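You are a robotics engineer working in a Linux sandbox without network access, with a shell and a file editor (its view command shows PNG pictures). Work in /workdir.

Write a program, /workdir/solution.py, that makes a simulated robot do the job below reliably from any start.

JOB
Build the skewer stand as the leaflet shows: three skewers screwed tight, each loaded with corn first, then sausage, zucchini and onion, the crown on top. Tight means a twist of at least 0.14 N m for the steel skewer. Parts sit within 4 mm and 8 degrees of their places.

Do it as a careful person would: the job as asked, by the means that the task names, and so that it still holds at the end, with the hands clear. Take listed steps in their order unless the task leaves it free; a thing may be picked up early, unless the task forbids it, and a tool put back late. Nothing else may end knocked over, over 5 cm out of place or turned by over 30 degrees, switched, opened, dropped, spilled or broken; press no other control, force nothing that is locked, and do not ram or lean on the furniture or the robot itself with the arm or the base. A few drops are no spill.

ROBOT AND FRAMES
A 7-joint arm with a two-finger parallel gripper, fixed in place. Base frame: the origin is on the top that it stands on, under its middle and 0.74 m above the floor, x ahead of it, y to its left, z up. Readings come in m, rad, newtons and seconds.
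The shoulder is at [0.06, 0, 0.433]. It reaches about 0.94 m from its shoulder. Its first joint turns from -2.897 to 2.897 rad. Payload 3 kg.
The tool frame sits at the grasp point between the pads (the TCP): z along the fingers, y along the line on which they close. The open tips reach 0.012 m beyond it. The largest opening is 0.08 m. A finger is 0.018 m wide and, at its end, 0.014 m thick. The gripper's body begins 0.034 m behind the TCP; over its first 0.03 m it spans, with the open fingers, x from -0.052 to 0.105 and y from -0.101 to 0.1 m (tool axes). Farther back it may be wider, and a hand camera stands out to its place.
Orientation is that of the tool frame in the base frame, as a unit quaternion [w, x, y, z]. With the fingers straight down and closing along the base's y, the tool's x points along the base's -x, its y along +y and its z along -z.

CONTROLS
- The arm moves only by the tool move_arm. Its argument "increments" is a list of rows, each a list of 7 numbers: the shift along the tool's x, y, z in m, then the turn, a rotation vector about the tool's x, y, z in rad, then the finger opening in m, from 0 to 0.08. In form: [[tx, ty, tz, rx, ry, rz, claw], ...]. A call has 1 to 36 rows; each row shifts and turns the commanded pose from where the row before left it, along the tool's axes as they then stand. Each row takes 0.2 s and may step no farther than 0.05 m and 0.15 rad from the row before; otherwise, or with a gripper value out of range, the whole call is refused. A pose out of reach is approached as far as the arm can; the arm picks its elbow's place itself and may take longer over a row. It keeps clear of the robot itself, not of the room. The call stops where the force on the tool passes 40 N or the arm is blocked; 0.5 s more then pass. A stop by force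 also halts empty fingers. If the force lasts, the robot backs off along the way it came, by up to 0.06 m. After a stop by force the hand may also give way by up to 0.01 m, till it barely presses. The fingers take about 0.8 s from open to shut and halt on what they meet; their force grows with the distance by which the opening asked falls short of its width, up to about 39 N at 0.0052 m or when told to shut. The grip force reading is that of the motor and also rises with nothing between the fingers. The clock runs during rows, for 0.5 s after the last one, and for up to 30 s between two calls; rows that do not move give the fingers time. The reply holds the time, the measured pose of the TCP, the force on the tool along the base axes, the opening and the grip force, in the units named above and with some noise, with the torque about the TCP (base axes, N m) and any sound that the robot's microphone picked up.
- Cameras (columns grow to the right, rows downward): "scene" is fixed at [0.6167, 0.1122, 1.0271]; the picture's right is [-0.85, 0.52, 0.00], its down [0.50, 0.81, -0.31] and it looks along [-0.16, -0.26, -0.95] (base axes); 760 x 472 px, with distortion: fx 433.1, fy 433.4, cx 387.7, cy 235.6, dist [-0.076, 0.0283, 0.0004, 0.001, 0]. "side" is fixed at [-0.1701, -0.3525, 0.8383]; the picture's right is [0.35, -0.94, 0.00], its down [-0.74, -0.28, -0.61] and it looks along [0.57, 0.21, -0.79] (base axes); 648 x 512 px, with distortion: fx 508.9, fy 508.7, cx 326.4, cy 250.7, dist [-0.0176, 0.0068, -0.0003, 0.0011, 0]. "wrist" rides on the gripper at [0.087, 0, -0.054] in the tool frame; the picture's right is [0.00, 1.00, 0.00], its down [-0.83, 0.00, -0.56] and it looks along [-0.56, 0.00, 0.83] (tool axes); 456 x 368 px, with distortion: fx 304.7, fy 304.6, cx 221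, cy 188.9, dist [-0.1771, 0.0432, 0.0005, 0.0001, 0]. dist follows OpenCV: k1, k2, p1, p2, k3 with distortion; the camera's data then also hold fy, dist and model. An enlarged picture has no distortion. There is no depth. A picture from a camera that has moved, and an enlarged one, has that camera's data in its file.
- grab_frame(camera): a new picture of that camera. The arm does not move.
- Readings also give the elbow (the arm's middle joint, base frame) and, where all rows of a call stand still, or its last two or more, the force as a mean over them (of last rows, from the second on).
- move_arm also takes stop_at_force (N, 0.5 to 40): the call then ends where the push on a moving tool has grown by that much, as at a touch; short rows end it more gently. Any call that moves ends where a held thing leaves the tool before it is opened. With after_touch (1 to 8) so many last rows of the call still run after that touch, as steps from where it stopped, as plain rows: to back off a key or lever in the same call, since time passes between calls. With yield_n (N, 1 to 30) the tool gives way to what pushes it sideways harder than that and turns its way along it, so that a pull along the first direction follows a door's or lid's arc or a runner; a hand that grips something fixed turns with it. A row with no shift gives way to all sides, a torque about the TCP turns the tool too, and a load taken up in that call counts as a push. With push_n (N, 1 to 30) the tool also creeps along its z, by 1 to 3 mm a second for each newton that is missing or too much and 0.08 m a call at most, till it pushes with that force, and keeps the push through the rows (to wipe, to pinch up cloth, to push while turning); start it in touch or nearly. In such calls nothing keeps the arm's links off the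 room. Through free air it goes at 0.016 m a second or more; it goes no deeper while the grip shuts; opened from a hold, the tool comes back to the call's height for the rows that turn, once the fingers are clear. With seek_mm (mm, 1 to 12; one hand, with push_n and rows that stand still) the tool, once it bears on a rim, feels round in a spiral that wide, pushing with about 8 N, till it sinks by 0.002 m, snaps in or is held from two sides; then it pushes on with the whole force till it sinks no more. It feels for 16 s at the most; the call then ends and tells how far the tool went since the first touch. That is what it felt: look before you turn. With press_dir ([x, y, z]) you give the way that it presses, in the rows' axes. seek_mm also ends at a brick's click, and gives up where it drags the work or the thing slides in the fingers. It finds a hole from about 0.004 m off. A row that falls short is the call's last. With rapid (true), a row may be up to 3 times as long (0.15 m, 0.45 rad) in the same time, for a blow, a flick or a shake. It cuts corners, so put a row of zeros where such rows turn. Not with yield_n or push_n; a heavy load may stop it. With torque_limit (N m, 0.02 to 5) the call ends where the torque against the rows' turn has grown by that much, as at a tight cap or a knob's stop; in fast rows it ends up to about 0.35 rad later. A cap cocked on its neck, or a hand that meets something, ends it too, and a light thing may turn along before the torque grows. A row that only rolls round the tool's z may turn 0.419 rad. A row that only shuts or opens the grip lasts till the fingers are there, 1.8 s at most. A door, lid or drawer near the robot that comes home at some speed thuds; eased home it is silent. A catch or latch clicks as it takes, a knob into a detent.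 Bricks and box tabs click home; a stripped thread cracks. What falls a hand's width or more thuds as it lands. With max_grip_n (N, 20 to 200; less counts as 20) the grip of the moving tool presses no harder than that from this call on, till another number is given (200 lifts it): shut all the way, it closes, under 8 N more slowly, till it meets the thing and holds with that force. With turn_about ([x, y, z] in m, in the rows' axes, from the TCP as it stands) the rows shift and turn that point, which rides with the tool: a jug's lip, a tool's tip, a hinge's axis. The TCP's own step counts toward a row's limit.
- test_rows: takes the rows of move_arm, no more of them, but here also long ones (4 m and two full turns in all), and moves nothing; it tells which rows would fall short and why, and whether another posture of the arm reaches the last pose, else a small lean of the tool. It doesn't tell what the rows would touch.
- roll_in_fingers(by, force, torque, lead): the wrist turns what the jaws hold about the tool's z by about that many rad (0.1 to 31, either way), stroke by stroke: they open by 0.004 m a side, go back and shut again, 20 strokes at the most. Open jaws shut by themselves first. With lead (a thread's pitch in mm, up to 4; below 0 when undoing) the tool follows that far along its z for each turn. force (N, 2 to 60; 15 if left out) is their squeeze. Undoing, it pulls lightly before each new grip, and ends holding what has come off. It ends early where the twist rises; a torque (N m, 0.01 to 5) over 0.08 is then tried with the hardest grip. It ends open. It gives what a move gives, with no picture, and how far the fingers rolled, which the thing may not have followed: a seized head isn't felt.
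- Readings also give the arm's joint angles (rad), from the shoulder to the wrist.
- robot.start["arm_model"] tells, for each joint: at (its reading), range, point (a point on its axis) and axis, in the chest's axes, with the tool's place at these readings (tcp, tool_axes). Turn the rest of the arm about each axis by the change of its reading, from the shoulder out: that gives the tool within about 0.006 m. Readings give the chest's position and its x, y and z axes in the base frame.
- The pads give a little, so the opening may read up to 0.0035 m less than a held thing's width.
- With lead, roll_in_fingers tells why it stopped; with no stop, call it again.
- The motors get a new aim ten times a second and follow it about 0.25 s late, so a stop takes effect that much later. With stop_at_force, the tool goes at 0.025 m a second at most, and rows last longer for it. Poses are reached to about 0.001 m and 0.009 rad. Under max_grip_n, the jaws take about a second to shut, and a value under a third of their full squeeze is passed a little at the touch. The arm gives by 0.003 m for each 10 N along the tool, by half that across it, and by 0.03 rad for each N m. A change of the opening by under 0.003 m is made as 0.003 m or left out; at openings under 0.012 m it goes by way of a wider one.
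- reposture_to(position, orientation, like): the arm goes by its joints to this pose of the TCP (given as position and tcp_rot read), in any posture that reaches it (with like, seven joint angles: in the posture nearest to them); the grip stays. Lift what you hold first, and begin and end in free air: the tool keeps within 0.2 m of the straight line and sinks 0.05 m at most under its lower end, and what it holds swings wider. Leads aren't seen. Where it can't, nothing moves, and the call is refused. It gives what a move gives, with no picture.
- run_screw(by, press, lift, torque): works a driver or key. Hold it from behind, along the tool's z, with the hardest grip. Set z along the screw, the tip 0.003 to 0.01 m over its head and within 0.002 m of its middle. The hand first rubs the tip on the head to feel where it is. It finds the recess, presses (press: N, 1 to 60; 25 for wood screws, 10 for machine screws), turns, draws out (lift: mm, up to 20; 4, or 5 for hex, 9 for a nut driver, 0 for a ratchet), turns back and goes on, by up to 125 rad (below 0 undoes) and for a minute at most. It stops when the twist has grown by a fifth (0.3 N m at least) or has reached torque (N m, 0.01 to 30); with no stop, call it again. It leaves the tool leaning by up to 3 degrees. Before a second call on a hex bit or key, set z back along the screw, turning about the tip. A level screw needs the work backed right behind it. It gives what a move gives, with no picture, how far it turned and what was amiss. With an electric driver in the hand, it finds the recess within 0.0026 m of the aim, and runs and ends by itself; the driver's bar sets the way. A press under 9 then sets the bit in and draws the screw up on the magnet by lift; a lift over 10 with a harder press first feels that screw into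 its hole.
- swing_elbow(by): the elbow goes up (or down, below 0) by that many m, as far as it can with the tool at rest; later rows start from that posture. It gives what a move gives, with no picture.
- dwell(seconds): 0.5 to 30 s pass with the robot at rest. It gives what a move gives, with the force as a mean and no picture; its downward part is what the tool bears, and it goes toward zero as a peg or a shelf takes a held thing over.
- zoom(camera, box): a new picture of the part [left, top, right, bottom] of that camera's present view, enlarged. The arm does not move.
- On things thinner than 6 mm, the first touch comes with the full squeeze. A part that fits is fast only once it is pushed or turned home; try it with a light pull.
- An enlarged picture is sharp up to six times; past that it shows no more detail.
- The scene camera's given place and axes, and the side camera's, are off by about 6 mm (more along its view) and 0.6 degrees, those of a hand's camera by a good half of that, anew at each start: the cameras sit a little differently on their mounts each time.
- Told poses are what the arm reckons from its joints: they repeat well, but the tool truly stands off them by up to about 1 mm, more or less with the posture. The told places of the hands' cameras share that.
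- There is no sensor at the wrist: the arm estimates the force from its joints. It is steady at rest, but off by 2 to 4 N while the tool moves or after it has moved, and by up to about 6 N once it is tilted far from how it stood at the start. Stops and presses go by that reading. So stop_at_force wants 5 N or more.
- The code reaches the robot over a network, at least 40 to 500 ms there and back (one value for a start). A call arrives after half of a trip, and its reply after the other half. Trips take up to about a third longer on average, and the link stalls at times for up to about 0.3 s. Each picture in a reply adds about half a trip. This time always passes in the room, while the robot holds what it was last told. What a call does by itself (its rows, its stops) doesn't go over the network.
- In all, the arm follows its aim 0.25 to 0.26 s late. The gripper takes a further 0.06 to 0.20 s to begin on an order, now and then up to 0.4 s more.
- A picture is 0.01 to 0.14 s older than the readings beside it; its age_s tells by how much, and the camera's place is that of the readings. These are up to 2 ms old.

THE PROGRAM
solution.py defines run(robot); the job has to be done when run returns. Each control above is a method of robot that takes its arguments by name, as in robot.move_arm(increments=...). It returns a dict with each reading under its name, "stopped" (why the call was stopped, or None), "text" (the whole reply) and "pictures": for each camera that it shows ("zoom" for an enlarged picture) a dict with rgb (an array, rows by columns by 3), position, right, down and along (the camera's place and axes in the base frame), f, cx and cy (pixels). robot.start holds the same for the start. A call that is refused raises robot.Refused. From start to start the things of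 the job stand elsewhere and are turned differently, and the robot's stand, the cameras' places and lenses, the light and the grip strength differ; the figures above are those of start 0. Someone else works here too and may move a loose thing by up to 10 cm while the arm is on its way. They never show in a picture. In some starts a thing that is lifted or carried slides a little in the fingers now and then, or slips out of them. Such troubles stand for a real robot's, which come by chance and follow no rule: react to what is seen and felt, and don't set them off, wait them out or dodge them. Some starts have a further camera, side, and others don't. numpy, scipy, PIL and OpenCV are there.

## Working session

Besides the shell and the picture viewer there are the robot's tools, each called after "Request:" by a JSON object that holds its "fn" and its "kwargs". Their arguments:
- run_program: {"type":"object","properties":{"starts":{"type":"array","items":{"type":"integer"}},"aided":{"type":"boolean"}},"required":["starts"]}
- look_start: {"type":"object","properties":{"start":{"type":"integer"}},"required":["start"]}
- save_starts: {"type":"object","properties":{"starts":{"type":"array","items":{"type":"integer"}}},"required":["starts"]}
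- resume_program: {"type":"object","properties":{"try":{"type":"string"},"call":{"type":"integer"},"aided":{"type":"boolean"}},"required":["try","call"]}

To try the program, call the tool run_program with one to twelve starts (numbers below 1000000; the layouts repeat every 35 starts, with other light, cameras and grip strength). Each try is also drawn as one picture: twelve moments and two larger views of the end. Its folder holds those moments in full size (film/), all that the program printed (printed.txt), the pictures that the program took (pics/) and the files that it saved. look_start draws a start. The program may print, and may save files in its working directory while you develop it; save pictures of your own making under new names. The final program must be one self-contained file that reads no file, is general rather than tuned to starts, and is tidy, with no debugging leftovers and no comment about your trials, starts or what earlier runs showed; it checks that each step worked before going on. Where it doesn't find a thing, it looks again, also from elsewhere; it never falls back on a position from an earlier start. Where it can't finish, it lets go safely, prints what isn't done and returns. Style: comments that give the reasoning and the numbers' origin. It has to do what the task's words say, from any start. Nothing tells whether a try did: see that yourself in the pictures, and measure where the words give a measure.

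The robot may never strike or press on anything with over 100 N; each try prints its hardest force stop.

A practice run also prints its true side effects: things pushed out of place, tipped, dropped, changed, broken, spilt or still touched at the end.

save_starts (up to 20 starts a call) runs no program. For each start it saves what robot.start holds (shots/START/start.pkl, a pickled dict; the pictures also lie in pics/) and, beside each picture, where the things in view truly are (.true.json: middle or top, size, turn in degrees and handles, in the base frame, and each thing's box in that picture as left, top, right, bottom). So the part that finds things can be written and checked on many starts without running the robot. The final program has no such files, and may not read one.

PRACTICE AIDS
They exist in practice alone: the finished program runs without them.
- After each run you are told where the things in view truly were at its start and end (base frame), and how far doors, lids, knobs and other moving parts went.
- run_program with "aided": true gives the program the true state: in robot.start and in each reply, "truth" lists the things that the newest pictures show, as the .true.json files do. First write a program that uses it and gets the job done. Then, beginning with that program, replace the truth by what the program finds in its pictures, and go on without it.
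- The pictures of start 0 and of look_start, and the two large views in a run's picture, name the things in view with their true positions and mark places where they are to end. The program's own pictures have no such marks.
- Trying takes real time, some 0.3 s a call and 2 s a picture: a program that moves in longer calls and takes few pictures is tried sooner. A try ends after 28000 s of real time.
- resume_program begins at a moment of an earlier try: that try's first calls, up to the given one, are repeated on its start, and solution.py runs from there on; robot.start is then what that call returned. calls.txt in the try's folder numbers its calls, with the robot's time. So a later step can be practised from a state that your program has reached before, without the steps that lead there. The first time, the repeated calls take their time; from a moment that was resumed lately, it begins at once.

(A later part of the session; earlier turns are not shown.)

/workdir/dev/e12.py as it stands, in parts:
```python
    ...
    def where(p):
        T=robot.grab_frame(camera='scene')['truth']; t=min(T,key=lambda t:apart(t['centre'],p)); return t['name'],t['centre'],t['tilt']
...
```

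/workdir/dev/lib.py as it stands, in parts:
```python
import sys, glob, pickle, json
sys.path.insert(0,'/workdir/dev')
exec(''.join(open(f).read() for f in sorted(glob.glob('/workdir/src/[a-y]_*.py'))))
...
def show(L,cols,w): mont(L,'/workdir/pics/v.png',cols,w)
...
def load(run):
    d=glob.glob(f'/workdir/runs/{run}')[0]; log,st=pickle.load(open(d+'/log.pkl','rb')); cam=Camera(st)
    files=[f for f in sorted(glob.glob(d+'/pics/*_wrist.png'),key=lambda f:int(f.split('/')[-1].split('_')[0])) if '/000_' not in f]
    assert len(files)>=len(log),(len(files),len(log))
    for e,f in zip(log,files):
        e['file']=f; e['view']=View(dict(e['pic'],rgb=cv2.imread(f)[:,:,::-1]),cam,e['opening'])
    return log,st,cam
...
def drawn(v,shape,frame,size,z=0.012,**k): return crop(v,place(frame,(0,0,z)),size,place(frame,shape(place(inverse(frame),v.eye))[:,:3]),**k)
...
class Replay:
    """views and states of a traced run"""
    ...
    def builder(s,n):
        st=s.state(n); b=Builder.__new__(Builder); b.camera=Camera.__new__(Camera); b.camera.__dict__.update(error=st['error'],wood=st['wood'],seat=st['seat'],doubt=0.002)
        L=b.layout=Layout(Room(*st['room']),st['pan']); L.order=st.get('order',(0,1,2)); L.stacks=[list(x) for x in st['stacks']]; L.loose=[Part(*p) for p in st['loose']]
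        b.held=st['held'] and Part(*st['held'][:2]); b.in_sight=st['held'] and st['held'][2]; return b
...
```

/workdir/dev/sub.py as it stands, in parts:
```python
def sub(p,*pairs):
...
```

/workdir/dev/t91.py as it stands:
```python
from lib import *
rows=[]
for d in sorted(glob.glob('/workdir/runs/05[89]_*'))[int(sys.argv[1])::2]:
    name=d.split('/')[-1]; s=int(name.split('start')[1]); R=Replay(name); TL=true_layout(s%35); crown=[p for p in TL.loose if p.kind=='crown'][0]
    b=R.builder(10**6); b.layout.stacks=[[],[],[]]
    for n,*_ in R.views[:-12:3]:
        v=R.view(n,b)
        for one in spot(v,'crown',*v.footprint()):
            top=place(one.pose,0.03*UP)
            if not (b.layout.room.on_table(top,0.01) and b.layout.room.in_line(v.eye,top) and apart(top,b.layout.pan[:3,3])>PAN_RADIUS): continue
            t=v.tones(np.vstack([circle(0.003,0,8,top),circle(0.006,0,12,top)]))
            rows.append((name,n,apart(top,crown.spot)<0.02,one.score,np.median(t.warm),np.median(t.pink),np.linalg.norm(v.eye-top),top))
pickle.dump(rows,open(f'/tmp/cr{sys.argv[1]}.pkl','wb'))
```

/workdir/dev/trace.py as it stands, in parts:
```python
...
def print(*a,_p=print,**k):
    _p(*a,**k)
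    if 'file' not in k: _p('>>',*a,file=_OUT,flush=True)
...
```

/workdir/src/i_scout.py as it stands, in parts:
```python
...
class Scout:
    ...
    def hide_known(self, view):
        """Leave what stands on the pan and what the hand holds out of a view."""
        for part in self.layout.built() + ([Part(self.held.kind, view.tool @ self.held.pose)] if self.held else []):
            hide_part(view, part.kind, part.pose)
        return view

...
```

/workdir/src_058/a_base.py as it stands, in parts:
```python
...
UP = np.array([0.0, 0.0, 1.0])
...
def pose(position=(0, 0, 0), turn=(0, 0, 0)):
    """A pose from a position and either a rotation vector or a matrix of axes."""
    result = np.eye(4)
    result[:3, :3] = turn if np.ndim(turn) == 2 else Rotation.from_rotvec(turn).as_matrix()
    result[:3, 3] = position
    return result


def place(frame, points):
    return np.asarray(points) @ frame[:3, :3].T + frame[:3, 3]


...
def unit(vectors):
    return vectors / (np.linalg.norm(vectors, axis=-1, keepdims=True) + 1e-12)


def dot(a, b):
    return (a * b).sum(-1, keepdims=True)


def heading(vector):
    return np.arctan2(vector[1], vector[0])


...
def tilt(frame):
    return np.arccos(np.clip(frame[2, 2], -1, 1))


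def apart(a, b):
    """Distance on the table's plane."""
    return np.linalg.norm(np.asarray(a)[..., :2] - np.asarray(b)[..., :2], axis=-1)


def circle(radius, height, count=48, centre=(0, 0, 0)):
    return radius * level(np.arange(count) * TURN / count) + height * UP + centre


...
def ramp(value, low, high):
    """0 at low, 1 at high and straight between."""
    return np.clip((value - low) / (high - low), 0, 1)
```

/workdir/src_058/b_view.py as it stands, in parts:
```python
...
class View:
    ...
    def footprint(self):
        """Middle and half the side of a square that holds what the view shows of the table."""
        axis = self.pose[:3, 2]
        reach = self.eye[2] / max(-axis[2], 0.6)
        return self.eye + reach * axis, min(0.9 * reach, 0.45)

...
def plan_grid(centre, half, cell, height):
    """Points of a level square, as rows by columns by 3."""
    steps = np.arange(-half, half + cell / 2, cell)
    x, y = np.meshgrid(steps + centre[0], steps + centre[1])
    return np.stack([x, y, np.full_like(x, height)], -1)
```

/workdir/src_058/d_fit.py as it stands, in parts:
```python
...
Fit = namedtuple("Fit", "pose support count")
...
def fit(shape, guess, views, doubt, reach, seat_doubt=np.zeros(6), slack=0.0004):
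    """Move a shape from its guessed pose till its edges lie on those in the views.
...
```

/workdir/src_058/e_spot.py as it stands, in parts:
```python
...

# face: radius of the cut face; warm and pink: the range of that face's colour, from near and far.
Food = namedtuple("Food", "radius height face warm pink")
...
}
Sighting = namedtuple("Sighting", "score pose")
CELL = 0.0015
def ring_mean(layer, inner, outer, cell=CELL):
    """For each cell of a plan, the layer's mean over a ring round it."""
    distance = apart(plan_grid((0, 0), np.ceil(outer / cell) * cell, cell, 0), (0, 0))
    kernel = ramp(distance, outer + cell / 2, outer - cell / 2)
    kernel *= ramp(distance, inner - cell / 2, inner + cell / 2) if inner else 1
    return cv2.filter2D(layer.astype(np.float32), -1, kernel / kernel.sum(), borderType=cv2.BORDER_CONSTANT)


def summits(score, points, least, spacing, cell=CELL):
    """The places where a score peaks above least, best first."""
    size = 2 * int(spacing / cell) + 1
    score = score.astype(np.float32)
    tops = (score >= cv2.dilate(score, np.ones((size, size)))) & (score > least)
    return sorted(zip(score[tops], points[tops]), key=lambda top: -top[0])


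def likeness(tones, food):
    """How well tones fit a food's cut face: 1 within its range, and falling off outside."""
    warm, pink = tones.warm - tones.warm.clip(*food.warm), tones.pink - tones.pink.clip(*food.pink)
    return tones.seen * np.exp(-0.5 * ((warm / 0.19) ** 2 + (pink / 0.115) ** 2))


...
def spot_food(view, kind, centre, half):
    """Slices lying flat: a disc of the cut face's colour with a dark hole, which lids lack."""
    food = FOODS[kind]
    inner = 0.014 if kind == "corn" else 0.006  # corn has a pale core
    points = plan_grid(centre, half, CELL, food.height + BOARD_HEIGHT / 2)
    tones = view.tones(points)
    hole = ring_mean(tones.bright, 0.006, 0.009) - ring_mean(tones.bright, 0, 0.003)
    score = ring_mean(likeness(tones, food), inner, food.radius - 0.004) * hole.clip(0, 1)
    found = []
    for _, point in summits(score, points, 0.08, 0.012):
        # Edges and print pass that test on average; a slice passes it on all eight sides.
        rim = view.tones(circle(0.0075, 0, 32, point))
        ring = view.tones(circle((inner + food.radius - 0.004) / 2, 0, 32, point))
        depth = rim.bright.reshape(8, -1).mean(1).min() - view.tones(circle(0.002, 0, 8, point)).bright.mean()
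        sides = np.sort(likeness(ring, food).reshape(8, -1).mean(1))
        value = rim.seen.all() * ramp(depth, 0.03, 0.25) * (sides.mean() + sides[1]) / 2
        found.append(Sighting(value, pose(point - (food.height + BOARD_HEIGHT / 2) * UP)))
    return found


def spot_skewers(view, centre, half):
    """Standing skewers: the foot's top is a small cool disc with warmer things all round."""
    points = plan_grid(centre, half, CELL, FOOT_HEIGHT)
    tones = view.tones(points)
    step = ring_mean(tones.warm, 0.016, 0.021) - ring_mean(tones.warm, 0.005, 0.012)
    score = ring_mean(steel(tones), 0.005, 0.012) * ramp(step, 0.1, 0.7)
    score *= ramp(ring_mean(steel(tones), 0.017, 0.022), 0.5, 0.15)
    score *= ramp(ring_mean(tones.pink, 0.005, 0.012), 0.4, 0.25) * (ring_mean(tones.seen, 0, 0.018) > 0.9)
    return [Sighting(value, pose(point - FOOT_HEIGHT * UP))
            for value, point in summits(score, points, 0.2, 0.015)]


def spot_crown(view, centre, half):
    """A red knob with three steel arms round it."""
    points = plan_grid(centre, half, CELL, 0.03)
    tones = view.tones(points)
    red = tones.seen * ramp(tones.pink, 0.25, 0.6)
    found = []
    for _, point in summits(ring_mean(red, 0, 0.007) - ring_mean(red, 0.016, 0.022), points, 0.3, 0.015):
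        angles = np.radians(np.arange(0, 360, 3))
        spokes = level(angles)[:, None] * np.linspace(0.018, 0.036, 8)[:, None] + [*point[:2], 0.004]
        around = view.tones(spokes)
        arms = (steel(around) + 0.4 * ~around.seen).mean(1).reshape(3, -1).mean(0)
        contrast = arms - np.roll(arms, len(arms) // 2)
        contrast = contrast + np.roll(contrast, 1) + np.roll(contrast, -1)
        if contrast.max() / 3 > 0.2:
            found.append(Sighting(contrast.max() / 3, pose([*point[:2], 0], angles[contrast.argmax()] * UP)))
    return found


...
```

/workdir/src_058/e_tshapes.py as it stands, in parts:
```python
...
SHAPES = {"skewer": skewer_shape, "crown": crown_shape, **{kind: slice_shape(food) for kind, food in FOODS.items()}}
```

```bash
cd /workdir && cat > /tmp/p3.py <<'E'
import sys; sys.path.insert(0,'/workdir/dev')
from sub import sub
sub('src/e_spot.py',
('# face: radius of the cut face; warm','Sighting = '),
'''Colour = namedtuple("Colour", "warm pink")  # the ranges seen from near and far, in light and shade
Food = namedtuple("Food", "radius height face cut skin")  # face is the radius of the cut face
FOODS = {  # in the leaflet's order
    "corn": Food(0.023, 0.028, 0.0212, Colour((0.45, 1.5), (-1.5, -0.55)), Colour((0.5, 1.3), (-1.2, -0.55))),
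    "sausage": Food(0.016, 0.026, 0.016, Colour((-0.1, 0.1), (0.3, 0.4)), Colour((0.3, 1.2), (0.2, 0.45))),
    "zucchini": Food(0.0215, 0.022, 0.0211, Colour((-0.38, -0.25), (-0.19, -0.11)), Colour((-0.4, 0.3), (-1.5, -0.6))),
    "onion": Food(0.023, 0.024, 0.0217, Colour((-0.6, -0.45), (0.22, 0.3)), Colour((-0.5, 0.05), (0.7, 1.9))),
}
''',
('def likeness(tones, food):','    return tones.seen * np.exp'),
'''def likeness(tones, colour):
    """How well tones fit a colour: 1 within its ranges, and falling off outside."""
    warm, pink = tones.warm - tones.warm.clip(*colour.warm), tones.pink - tones.pink.clip(*colour.pink)
''',
'likeness(tones, food), inner','likeness(tones, food.cut), inner','likeness(ring, food)','likeness(ring, food.cut)',
'''def spot_skewers(''','''def spot_skin(view, food):
    """The middles of patches of a food's skin. A slice that does not lie flat shows much of it."""
    cell = 0.003
    points = plan_grid(*view.footprint(), cell, food.radius)
    share = ring_mean(likeness(view.tones(points), food.skin), 0, food.radius, cell)
    return [point for _, point in summits(share, points, 0.2, 0.03, cell)]


def fit_by_colour(food, middle, views):
    """The pose of a slice that may lie any way: the one that covers most of its colours and least else."""
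    outward = np.tile(circle(1, 0, 18), (4, 1))
    steps = np.repeat([[-3], [-1], [1], [3]], 18, 0)
    # Four rings on the skin and two on each face; all these points stand for about the same area.
    body = np.vstack([food.radius * outward + steps / 8 * food.height * UP,
                      food.radius * (0.55 + 0.1 * abs(steps)) * outward + np.sign(steps) * food.height / 2 * UP])
    normals, on_skin = np.vstack([outward, np.sign(steps) * UP]), np.arange(len(body)) < len(outward)
    best, random = np.r_[middle, 0, 0], np.random.default_rng(0)
    for share in (1, 0.6, 0.35, 0.2, 0.1):
        trials = best + share * random.normal(size=(2500, 5)) * (0.007, 0.007, 0.006, 1.0, 1.0)
        trials[0] = best
        axes = Rotation.from_rotvec(np.pad(trials[:, 3:], ((0, 0), (0, 1)))).as_matrix()
        points, shown, right = body @ axes.transpose(0, 2, 1) + trials[:, None, :3], 1e-9, 0
        for view in views:
            tones = view.tones(points)
            area = tones.seen * dot(unit(view.eye - points), normals @ axes.transpose(0, 2, 1))[..., 0].clip(0)
            shown += area.sum(1)
            right += (area * np.where(on_skin, likeness(tones, food.skin), likeness(tones, food.cut))).sum(1)
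        winner = np.argmax(right - 0.5 * shown)
        best = trials[winner]
    upright = axes[winner] * ([1, 1, 1] if axes[winner, 2, 2] > 0 else [1, -1, -1])
    return Fit(pose(best[:3], upright) @ pose(-food.height / 2 * UP), right[winner] / shown[winner], shown[winner])


def spot_skewers(''',
'''    """A red knob with three steel arms round it."""''','''    """A red knob with three steel arms round it. A sausage is less pink, an onion's skin pinker and cooler."""''',
'''    red = tones.seen * ramp(tones.pink, 0.25, 0.6)
''','''    red = likeness(tones, Colour((0.05, 1.0), (0.55, 1.05)))
''')
E
python3 /tmp/p3.py; cat > dev/t94.py <<'E'
from lib import *
import time
L=[]
for run,kind,P,sets in (('059_start66','onion',(0.412,-0.425,0.022),[(464,467,472),(484,486,488),(541,544,557),(464,467),(620,622,628)]),('059_start70','zucchini',(0.299,-0.324,0.021),[(493,496,500),(561,564,570),(604,620,625),(493,496),(582,588,593)])):
    R=Replay(run); P=np.array(P); f=FOODS[kind]
    for ns in sets:
        b=R.builder(ns[0]); V=[b.hide_known(R.view(n,b)) for n in ns]
        S=spot_skin(V[0],f); print(np.round(S,3).tolist()); S=min(S,key=lambda p:apart(p,P)); t0=time.time()
        F=fit_by_colour(f,S,V); m=place(F.pose,f.height/2*UP)
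        G=fit(SHAPES[kind],F.pose,V,(0.002,0.002,0.002,0.08,0.08,0),0.005); g=place(G.pose,f.height/2*UP)
        print(kind,ns,((m-P)*1e3).round(1),'tilt %.0f head %.0f sup %.2f n %.0f'%(np.degrees(tilt(F.pose)),np.degrees(heading(F.pose[:3,2])),F.support,F.count),'|',((g-P)*1e3).round(1),'tilt %.0f head %.0f sup %.2f'%(np.degrees(tilt(G.pose)),np.degrees(heading(G.pose[:3,2])),G.support),'%.1fs'%(time.time()-t0))
        L.append(drawn(V[0],SHAPES[kind],F.pose,0.08,n=260))
show(L,5,260)
E
cd dev; export OMP_NUM_THREADS=1; python3 t94.py; (python3 t91.py 0 & python3 t91.py 1; wait); python3 - <<'E'
import pickle,numpy as np
np.set_printoptions(precision=2,suppress=True,linewidth=200)
r=pickle.load(open('/tmp/cr0.pkl','rb'))+pickle.load(open('/tmp/cr1.pkl','rb'))
for ok in (True,False):
    a=np.array([x[3:7] for x in r if x[2]==ok]); print(ok,len(a)); print(np.percentile(a,[0,2,10,25,50,75,90,98,100],axis=0).T)
E
```

```text
[[0.41, -0.426, 0.023]]
onion (464, 467, 472) [-0.2 -0.7  0. ] tilt 88 head -171 sup 0.91 n 79 | [ 0.1 -0.7  1.2] tilt 90 head -173 sup 0.58 0.7s
[[0.408, -0.427, 0.023]]
onion (484, 486, 488) [ 0.3 -1.1 -0.8] tilt 90 head -173 sup 0.88 n 97 | [ 0.8 -0.5  0.1] tilt 91 head -173 sup 0.57 0.7s
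[[0.413, -0.426, 0.023]]
onion (541, 544, 557) [ 1.  -1.4 -3.1] tilt 88 head 7 sup 0.95 n 53 | [ 1.  -1.3 -2.1] tilt 89 head 7 sup 0.49 0.7s
[[0.41, -0.426, 0.023]]
onion (464, 467) [ 0.2 -1.3 -0.4] tilt 90 head 7 sup 0.93 n 50 | [-0.  -0.8  0.7] tilt 90 head 7 sup 0.58 0.5s
[[0.415, -0.434, 0.023]]
onion (620, 622, 628) [ 0.8  0.1 -1.5] tilt 89 head 9 sup 0.91 n 85 | [ 1.3 -0.5  0.3] tilt 87 head 9 sup 0.59 0.7s
[[0.299, -0.318, 0.022], [0.449, -0.054, 0.022]]
zucchini (493, 496, 500) [-0.1 -0.3 -3.8] tilt 38 head -94 sup 0.91 n 78 | [-0.6  0.2 -1.2] tilt 34 head -96 sup 0.88 0.7s
[[0.296, -0.313, 0.022]]
zucchini (561, 564, 570) [  8.4  11.6 -18.3] tilt 38 head -83 sup 0.90 n 120 | [  7.1  11.5 -17.2] tilt 36 head -90 sup 0.49 0.7s
[[0.285, -0.321, 0.022]]
zucchini (604, 620, 625) [-1.1  0.5  0.4] tilt 35 head -87 sup 0.88 n 57 | [-0.8  0.8  0.2] tilt 33 head -92 sup 0.92 0.8s
[[0.299, -0.318, 0.022], [0.449, -0.054, 0.022]]
zucchini (493, 496) [ 0.2  0.6 -1.6] tilt 41 head -96 sup 0.92 n 70 | [-0.4  0.3 -0.9] tilt 35 head -97 sup 0.90 0.5s
[[0.297, -0.318, 0.022], [0.333, -0.618, 0.022], [0.336, -0.618, 0.022], [0.333, -0.615, 0.022], [0.336, -0.615, 0.022], [0.333, -0.612, 0.022], [0.336, -0.612, 0.022], [0.333, -0.609, 0.022]]
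zucchini (582, 588, 593) [ 0.2  1.6 -2.8] tilt 41 head -91 sup 0.89 n 69 | [-0.6  0.7 -0.1] tilt 34 head -96 sup 0.95 0.8s
True 252
[[ 0.31  0.33  0.41  0.57  0.71  0.88  0.97  1.    1.  ]
 [-0.07 -0.06  0.07  0.17  0.28  0.39  0.49  0.77  0.94]
 [ 0.54  0.57  0.68  0.74  0.83  0.89  0.95  1.    1.03]
 [ 0.14  0.23  0.26  0.29  0.34  0.39  0.54  0.58  0.61]]
False 210
[[ 0.3   0.3   0.32  0.33  0.35  0.42  0.5   0.62  0.76]
 [-0.19 -0.16 -0.06  0.03  0.36  0.77  0.89  0.97  1.12]
 [ 0.16  0.36  0.38  0.4   0.66  0.82  0.97  1.12  1.17]
 [ 0.04  0.1   0.27  0.32  0.36  0.43  0.54  0.66  0.71]]
```

View /workdir/pics/v.png

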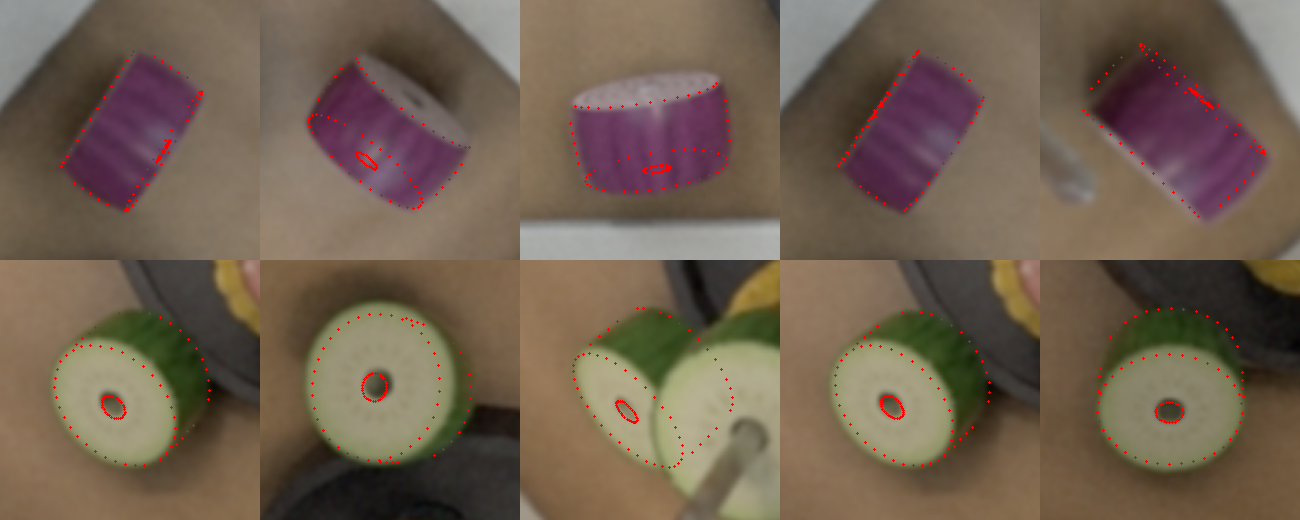

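```bash
cd /workdir; wc -l src/*.py; cat src/a_base.py src/b_view.py
```

```text
    90 src/a_base.py
   105 src/b_view.py
    85 src/c_room.py
   133 src/d_fit.py
   164 src/e_spot.py
    55 src/e_tshapes.py
   228 src/f_world.py
   143 src/g_arm.py
   366 src/h_plan.py
   256 src/i_scout.py
   181 src/j_hand.py
   190 src/k_job.py
  1996 total
"""Build the upright skewer stand of the leaflet.

The hand camera surveys the table, is calibrated on the pan, and then looks at each part
again just before it is taken and just before it is put on. Lengths are in m, angles in
rad; a pose is a 4 x 4 matrix. Sizes of parts, room and hand were measured in calibrated
pictures, except where a comment names the robot's description.
"""
from collections import namedtuple
from contextlib import suppress
from copy import copy
from functools import cache, partial
from itertools import chain, permutations, product, repeat

import cv2
import numpy as np
from scipy.spatial import cKDTree
from scipy.spatial.transform import Rotation

UP = np.array([0.0, 0.0, 1.0])
TURN = 2 * np.pi


# ---------------------------------------------------------------------------- geometry

def pose(position=(0, 0, 0), turn=(0, 0, 0)):
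    """A pose from a position and either a rotation vector or a matrix of axes."""
    result = np.eye(4)
    result[:3, :3] = turn if np.ndim(turn) == 2 else Rotation.from_rotvec(turn).as_matrix()
    result[:3, 3] = position
    return result


def place(frame, points):
    return np.asarray(points) @ frame[:3, :3].T + frame[:3, 3]


def inverse(frame):
    return pose(-frame[:3, 3] @ frame[:3, :3], frame[:3, :3].T)


def shifted(frame, by):
    return pose(by) @ frame


def rotation_vector(matrix):
    return Rotation.from_matrix(matrix[:3, :3]).as_rotvec()


def unit(vectors):
    return vectors / (np.linalg.norm(vectors, axis=-1, keepdims=True) + 1e-12)


def dot(a, b):
    return (a * b).sum(-1, keepdims=True)


def heading(vector):
    return np.arctan2(vector[1], vector[0])


def level(angle):
    """The level unit vector with this heading."""
    return np.stack([np.cos(angle), np.sin(angle), np.zeros_like(angle)], -1)


def wrap(angle, period=TURN):
    return (angle + period / 2) % period - period / 2


def tilt(frame):
    return np.arccos(np.clip(frame[2, 2], -1, 1))


def apart(a, b):
    """Distance on the table's plane."""
    return np.linalg.norm(np.asarray(a)[..., :2] - np.asarray(b)[..., :2], axis=-1)


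def circle(radius, height, count=48, centre=(0, 0, 0)):
    return radius * level(np.arange(count) * TURN / count) + height * UP + centre


def line(start, end, step):
    count = int(np.ceil(np.linalg.norm(np.subtract(end, start)) / step)) + 1
    return np.linspace(start, end, count)


def ramp(value, low, high):
    """0 at low, 1 at high and straight between."""
    return np.clip((value - low) / (high - low), 0, 1)


# ---------------------------------------------------------------------------- pictures

class Camera:
    """What all pictures of the hand camera share: its true seat and its colour cast."""

    def __init__(self, start):
        model = start["arm_model"]
        tool = pose(start["position"], np.transpose(model["tool_axes"]))
        self.seat = inverse(tool) @ self.told_pose(start["pictures"]["wrist"])
        self.error = np.eye(4)
        self.doubt = 0.005  # how far the told place may be off until it is calibrated
        self.wood = np.zeros(2)

    @staticmethod
    def told_pose(picture):
        axes = np.stack([picture[name] for name in ("right", "down", "along")], 1)
        return pose(picture["position"], Rotation.from_matrix(axes).as_matrix())


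class View:
    """One picture of the hand camera, read by points in the base frame."""

    def __init__(self, picture, camera, opening):
        self.camera, self.opening = camera, opening
        self.told = camera.told_pose(picture)
        self.tool = self.told @ inverse(camera.seat)
        self.focal = np.array([picture["f"], picture.get("fy", picture["f"])])
        self.middle = np.array([picture["cx"], picture["cy"]])
        self.distortion = picture.get("dist", (0, 0, 0, 0, 0))
        self.rgb = cv2.GaussianBlur(picture["rgb"].astype(np.float32), (0, 0), 0.7)
        self.open = np.ones(self.rgb.shape[:2], np.uint8)
        self.open[:2], self.open[-2:], self.open[:, :2], self.open[:, -2:] = 0, 0, 0, 0
        for side in (-1, 1):
            self.hide(place(self.tool, self.finger(side)))

    def finger(self, side):
        """Corners round a finger, in tool axes, grown by the doubt in the camera's seat."""
        grow, inner = self.camera.doubt, self.opening / 2
        return [(x * (0.011 + grow), side * (inner + y), z)
                for x in (-1, 1)
                for y, z in ((-grow, 0.013 + grow), (0.016 + grow, 0.013 + grow),
                             (-grow, -0.03), (0.03 + grow, -0.03))]

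    def hide(self, corners):
        """Leave out the part of the picture that a near body with these corners covers."""
        hull = cv2.convexHull(np.round(self.pixels(corners)).astype(np.int32))
        cv2.fillConvexPoly(self.open, hull, 0)

    @property
    def pose(self):
        return self.told @ self.camera.error

    @property
    def eye(self):
        return self.pose[:3, 3]

    def footprint(self):
        """Middle and half the side of a square that holds what the view shows of the table."""
        axis = self.pose[:3, 2]
        reach = self.eye[2] / max(-axis[2], 0.6)
        return self.eye + reach * axis, min(0.9 * reach, 0.45)

    def pixels(self, points, error=None):
        frame = self.pose if error is None else self.told @ error
        local = (np.asarray(points) - frame[:3, 3]) @ frame[:3, :3]
        flat = local[..., :2] / np.maximum(local[..., 2:], 1e-4)
        # The lens model holds only inside the picture: keep what lies far out, far out.
        x, y = flat[..., 0].clip(-3, 3), flat[..., 1].clip(-3, 3)
        k1, k2, p1, p2, k3 = self.distortion
        r2 = np.minimum(x * x + y * y, 1.6)
        gain = 1 + r2 * (k1 + r2 * (k2 + r2 * k3))
        bent = np.stack([x * gain + 2 * p1 * x * y + p2 * (r2 + 2 * x * x),
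                         y * gain + 2 * p2 * x * y + p1 * (r2 + 2 * y * y)], -1)
        return bent * self.focal + self.middle

    def read(self, pixels):
        """Colours at a grid of pixels, and whether each is in open view."""
        grid = np.atleast_2d(pixels.T).T.astype(np.float32).reshape(len(pixels), -1, 2)
        rgb = cv2.remap(self.rgb, grid, None, cv2.INTER_LINEAR, borderMode=cv2.BORDER_REPLICATE)
        seen = cv2.remap(self.open, grid, None, cv2.INTER_NEAREST) > 0
        return rgb.reshape(*pixels.shape[:-1], 3), seen.reshape(pixels.shape[:-1])

    def tones(self, points):
        """Brightness, warmth and pinkness at these points, and whether each is seen.

        All three are logarithms, so shadow changes only the first. Warmth (red over blue)
        and pinkness (red and blue over green) count from the table's wood, which takes out
        the colour cast of the light and the camera.
        """
        rgb, seen = self.read(self.pixels(points))
        red, green, blue = np.moveaxis(np.log(rgb + 4), -1, 0)
        return Tones((red + green + blue) / 3, red - blue - self.camera.wood[0],
                     red + blue - 2 * green - self.camera.wood[1], seen)


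Tones = namedtuple("Tones", "bright warm pink seen")


def plan_grid(centre, half, cell, height):
    """Points of a level square, as rows by columns by 3."""
    steps = np.arange(-half, half + cell / 2, cell)
    x, y = np.meshgrid(steps + centre[0], steps + centre[1])
    return np.stack([x, y, np.full_like(x, height)], -1)
```

```bash
cd /workdir; cat src/e_spot.py src/e_tshapes.py
```

```text
# ---------------------------------------------------------------------------- the parts

# Every part's own axes start at the middle of its underside, with z up.
PAN_RADIUS, PAN_HEIGHT = 0.0848, 0.0193
HANDLE_END, HANDLE_SIDE = 0.1074, 0.022
HANDLE_UNDERSIDE, HANDLE_TOP = 0.015, 0.018
STUD_CIRCLE, STUD_TOP = 0.042, 0.025
FOOT_RADIUS, FOOT_HEIGHT = 0.0135, 0.018
ROD_RADIUS, SKEWER_LENGTH = 0.003, 0.156
HOLE_RADIUS = 0.004
RING_RADIUS, RING_HEIGHT = 0.0105, 0.004  # the crown's three rings
KNOB_RADIUS, KNOB_TOP = 0.011, 0.034

Colour = namedtuple("Colour", "warm pink")  # the ranges seen from near and far, in light and shade
Food = namedtuple("Food", "radius height face cut skin")  # face is the radius of the cut face
FOODS = {  # in the leaflet's order
    "corn": Food(0.023, 0.028, 0.0212, Colour((0.45, 1.5), (-1.5, -0.55)), Colour((0.5, 1.3), (-1.2, -0.55))),
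    "sausage": Food(0.016, 0.026, 0.016, Colour((-0.1, 0.1), (0.3, 0.4)), Colour((0.3, 1.2), (0.2, 0.45))),
    "zucchini": Food(0.0215, 0.022, 0.0211, Colour((-0.38, -0.25), (-0.19, -0.11)), Colour((-0.4, 0.3), (-1.5, -0.6))),
    "onion": Food(0.023, 0.024, 0.0217, Colour((-0.6, -0.45), (0.22, 0.3)), Colour((-0.5, 0.05), (0.7, 1.9))),
}
Sighting = namedtuple("Sighting", "score pose")
CELL = 0.0015


def ring_mean(layer, inner, outer, cell=CELL):
    """For each cell of a plan, the layer's mean over a ring round it."""
    distance = apart(plan_grid((0, 0), np.ceil(outer / cell) * cell, cell, 0), (0, 0))
    kernel = ramp(distance, outer + cell / 2, outer - cell / 2)
    kernel *= ramp(distance, inner - cell / 2, inner + cell / 2) if inner else 1
    return cv2.filter2D(layer.astype(np.float32), -1, kernel / kernel.sum(), borderType=cv2.BORDER_CONSTANT)


def summits(score, points, least, spacing, cell=CELL):
    """The places where a score peaks above least, best first."""
    size = 2 * int(spacing / cell) + 1
    score = score.astype(np.float32)
    tops = (score >= cv2.dilate(score, np.ones((size, size)))) & (score > least)
    return sorted(zip(score[tops], points[tops]), key=lambda top: -top[0])


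def likeness(tones, colour):
    """How well tones fit a colour: 1 within its ranges, and falling off outside."""
    warm, pink = tones.warm - tones.warm.clip(*colour.warm), tones.pink - tones.pink.clip(*colour.pink)
    return tones.seen * np.exp(-0.5 * ((warm / 0.19) ** 2 + (pink / 0.115) ** 2))


def steel(tones):
    """Bare steel mirrors the ceiling: it is far cooler than wood, and not dark."""
    return tones.seen * ramp(tones.warm, -0.25, -0.45)


def spot_food(view, kind, centre, half):
    """Slices lying flat: a disc of the cut face's colour with a dark hole, which lids lack."""
    food = FOODS[kind]
    inner = 0.014 if kind == "corn" else 0.006  # corn has a pale core
    points = plan_grid(centre, half, CELL, food.height + BOARD_HEIGHT / 2)
    tones = view.tones(points)
    hole = ring_mean(tones.bright, 0.006, 0.009) - ring_mean(tones.bright, 0, 0.003)
    score = ring_mean(likeness(tones, food.cut), inner, food.radius - 0.004) * hole.clip(0, 1)
    found = []
    for _, point in summits(score, points, 0.08, 0.012):
        # Edges and print pass that test on average; a slice passes it on all eight sides.
        rim = view.tones(circle(0.0075, 0, 32, point))
        ring = view.tones(circle((inner + food.radius - 0.004) / 2, 0, 32, point))
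        depth = rim.bright.reshape(8, -1).mean(1).min() - view.tones(circle(0.002, 0, 8, point)).bright.mean()
        sides = np.sort(likeness(ring, food.cut).reshape(8, -1).mean(1))
        value = rim.seen.all() * ramp(depth, 0.03, 0.25) * (sides.mean() + sides[1]) / 2
        found.append(Sighting(value, pose(point - (food.height + BOARD_HEIGHT / 2) * UP)))
    return found


def spot_skin(view, food):
    """The middles of patches of a food's skin. A slice that does not lie flat shows much of it."""
    cell = 0.003
    points = plan_grid(*view.footprint(), cell, food.radius)
    share = ring_mean(likeness(view.tones(points), food.skin), 0, food.radius, cell)
    return [point for _, point in summits(share, points, 0.2, 0.03, cell)]


def fit_by_colour(food, middle, views):
    """The pose of a slice that may lie any way: the one that covers most of its colours and least else."""
    outward = np.tile(circle(1, 0, 18), (4, 1))
    steps = np.repeat([[-3], [-1], [1], [3]], 18, 0)
    # Four rings on the skin and two on each face; all these points stand for about the same area.
    body = np.vstack([food.radius * outward + steps / 8 * food.height * UP,
                      food.radius * (0.55 + 0.1 * abs(steps)) * outward + np.sign(steps) * food.height / 2 * UP])
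    normals, on_skin = np.vstack([outward, np.sign(steps) * UP]), np.arange(len(body)) < len(outward)
    best, random = np.r_[middle, 0, 0], np.random.default_rng(0)
    for share in (1, 0.6, 0.35, 0.2, 0.1):
        trials = best + share * random.normal(size=(2500, 5)) * (0.007, 0.007, 0.006, 1.0, 1.0)
        trials[0] = best
        axes = Rotation.from_rotvec(np.pad(trials[:, 3:], ((0, 0), (0, 1)))).as_matrix()
        points, shown, right = body @ axes.transpose(0, 2, 1) + trials[:, None, :3], 1e-9, 0
        for view in views:
            tones = view.tones(points)
            area = tones.seen * dot(unit(view.eye - points), normals @ axes.transpose(0, 2, 1))[..., 0].clip(0)
            shown += area.sum(1)
            right += (area * np.where(on_skin, likeness(tones, food.skin), likeness(tones, food.cut))).sum(1)
        winner = np.argmax(right - 0.5 * shown)
        best = trials[winner]
    upright = axes[winner] * ([1, 1, 1] if axes[winner, 2, 2] > 0 else [1, -1, -1])
    return Fit(pose(best[:3], upright) @ pose(-food.height / 2 * UP), right[winner] / shown[winner], shown[winner])


def spot_skewers(view, centre, half):
    """Standing skewers: the foot's top is a small cool disc with warmer things all round."""
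    points = plan_grid(centre, half, CELL, FOOT_HEIGHT)
    tones = view.tones(points)
    step = ring_mean(tones.warm, 0.016, 0.021) - ring_mean(tones.warm, 0.005, 0.012)
    score = ring_mean(steel(tones), 0.005, 0.012) * ramp(step, 0.1, 0.7)
    score *= ramp(ring_mean(steel(tones), 0.017, 0.022), 0.5, 0.15)
    score *= ramp(ring_mean(tones.pink, 0.005, 0.012), 0.4, 0.25) * (ring_mean(tones.seen, 0, 0.018) > 0.9)
    return [Sighting(value, pose(point - FOOT_HEIGHT * UP))
            for value, point in summits(score, points, 0.2, 0.015)]


def spot_crown(view, centre, half):
    """A red knob with three steel arms round it. A sausage is less pink, an onion's skin pinker and cooler."""
    points = plan_grid(centre, half, CELL, 0.03)
    tones = view.tones(points)
    red = likeness(tones, Colour((0.05, 1.0), (0.55, 1.05)))
    found = []
    for _, point in summits(ring_mean(red, 0, 0.007) - ring_mean(red, 0.016, 0.022), points, 0.3, 0.015):
        angles = np.radians(np.arange(0, 360, 3))
        spokes = level(angles)[:, None] * np.linspace(0.018, 0.036, 8)[:, None] + [*point[:2], 0.004]
        around = view.tones(spokes)
        arms = (steel(around) + 0.4 * ~around.seen).mean(1).reshape(3, -1).mean(0)
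        contrast = arms - np.roll(arms, len(arms) // 2)
        contrast = contrast + np.roll(contrast, 1) + np.roll(contrast, -1)
        if contrast.max() / 3 > 0.2:
            found.append(Sighting(contrast.max() / 3, pose([*point[:2], 0], angles[contrast.argmax()] * UP)))
    return found


def spot_pan(view, centre, half):
    """A large dark, colourless disc; x points along its handle."""
    cell = 0.003
    points = plan_grid(centre, half, cell, PAN_HEIGHT)
    tones = view.tones(points)
    if not tones.seen.any():
        return []
    usual = np.percentile(tones.bright[tones.seen], 75)

    def iron(tones):
        return steel(tones) * ramp(tones.bright, usual - 0.3, usual - 0.6)

    score = ring_mean(iron(tones), 0.068, 0.082, cell) - ring_mean(iron(tones), 0.089, 0.103, cell)
    found = []
    for value, point in summits(score, points, 0.45, 0.05, cell):
        angles = np.radians(np.arange(0, 360, 2))
        tab = np.array(list(product(np.linspace(0.09, 0.104, 4), np.linspace(-0.018, 0.018, 9), [-0.003])))
        handle = iron(view.tones(np.array([place(pose(point, a * UP), tab) for a in angles]))).mean(1)
        found.append(Sighting(value * handle.max(), pose(point - PAN_HEIGHT * UP, angles[handle.argmax()] * UP)))
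    return found


def spot(view, kind, centre, half, least=0.3):
    """Parts of a kind that the view shows in a square round a place, best first."""
    special = {"pan": spot_pan, "skewer": spot_skewers, "crown": spot_crown}
    found = special[kind](view, centre, half) if kind in special else spot_food(view, kind, centre, half)
    return sorted((one for one in found if one.score >= least), key=lambda one: -one.score)


def pan_shape(eye):
    """The dark pan's outline against the table: its rim and the handle that is flush with it."""
    contrast = np.add(BRIGHTER, 0.5 * np.array(WARMER))

    def beside_handle(low, high):
        return lambda outward, points: facing(eye, low, high)(outward, points) & (outward[:, 0] < 0.95)

    edges = [round_edge(PAN_RADIUS, PAN_HEIGHT, contrast, count=120, keep=beside_handle(-1, 0)),
             round_edge(PAN_RADIUS, 0.0, contrast, count=120, keep=beside_handle(0.1, 1))]
    for start, end in (((0.087, -HANDLE_SIDE), (HANDLE_END - 0.003, -HANDLE_SIDE)),
                       ((HANDLE_END - 0.003, HANDLE_SIDE), (0.087, HANDLE_SIDE)),
                       ((HANDLE_END, -0.016), (HANDLE_END, 0.016))):
        along = np.subtract(end, start)
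        side_in_sight = (eye[:2] - start) @ [along[1], -along[0]] > 0
        height = HANDLE_UNDERSIDE if side_in_sight else HANDLE_TOP
        edges.append(straight_edge((*start, height), (*end, height), contrast, 0.001 if along[0] else 0.004))
    return np.vstack(edges)


def drum(eye, radius, low, high, contrast, waist=None):
    """The outline of an upright cylinder, which may bulge to a waist, and the rim of its top."""
    waist = waist or radius
    spread = np.arccos(min(waist / np.linalg.norm(eye[:2]), 1))
    right, left = (waist * level(heading(eye) + side * spread) for side in (1, -1))
    a, b = (low + share * (high - low) for share in (0.25, 0.75))
    return np.vstack([round_edge(radius, high, contrast, count=36, keep=facing(eye, -1, 0)),
                      round_edge(radius, high, ANY, count=36, keep=facing(eye, 0, 1)),
                      round_edge(radius, low, contrast, count=36, keep=facing(eye, 0.15, 1)),
                      straight_edge(right + a * UP, right + b * UP, contrast, 0.004),
                      straight_edge(left + b * UP, left + a * UP, contrast, 0.004)])


def slice_shape(food):
    def shape(eye):
        return np.vstack([round_edge(HOLE_RADIUS, food.height, BRIGHTER, count=30),
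                          drum(eye, food.face, 0.0, food.height, ANY, food.radius)])
    return shape


def skewer_shape(eye):
    """Only the top of the foot shows well: its side and the rod mirror the table."""
    return round_edge(FOOT_RADIUS, FOOT_HEIGHT, ANY)


def crown_shape(eye):
    edges = [drum(eye, KNOB_RADIUS, 0.012, KNOB_TOP, ANY)]
    for ring in circle(STUD_CIRCLE, 0, 3):
        edges += [round_edge(HOLE_RADIUS, RING_HEIGHT, ANY, ring, 16),
                  round_edge(RING_RADIUS, RING_HEIGHT, ANY, ring, 24, lambda outward, _: outward @ unit(ring) > -0.8)]
    return np.vstack(edges)


SHAPES = {"skewer": skewer_shape, "crown": crown_shape, **{kind: slice_shape(food) for kind, food in FOODS.items()}}
```

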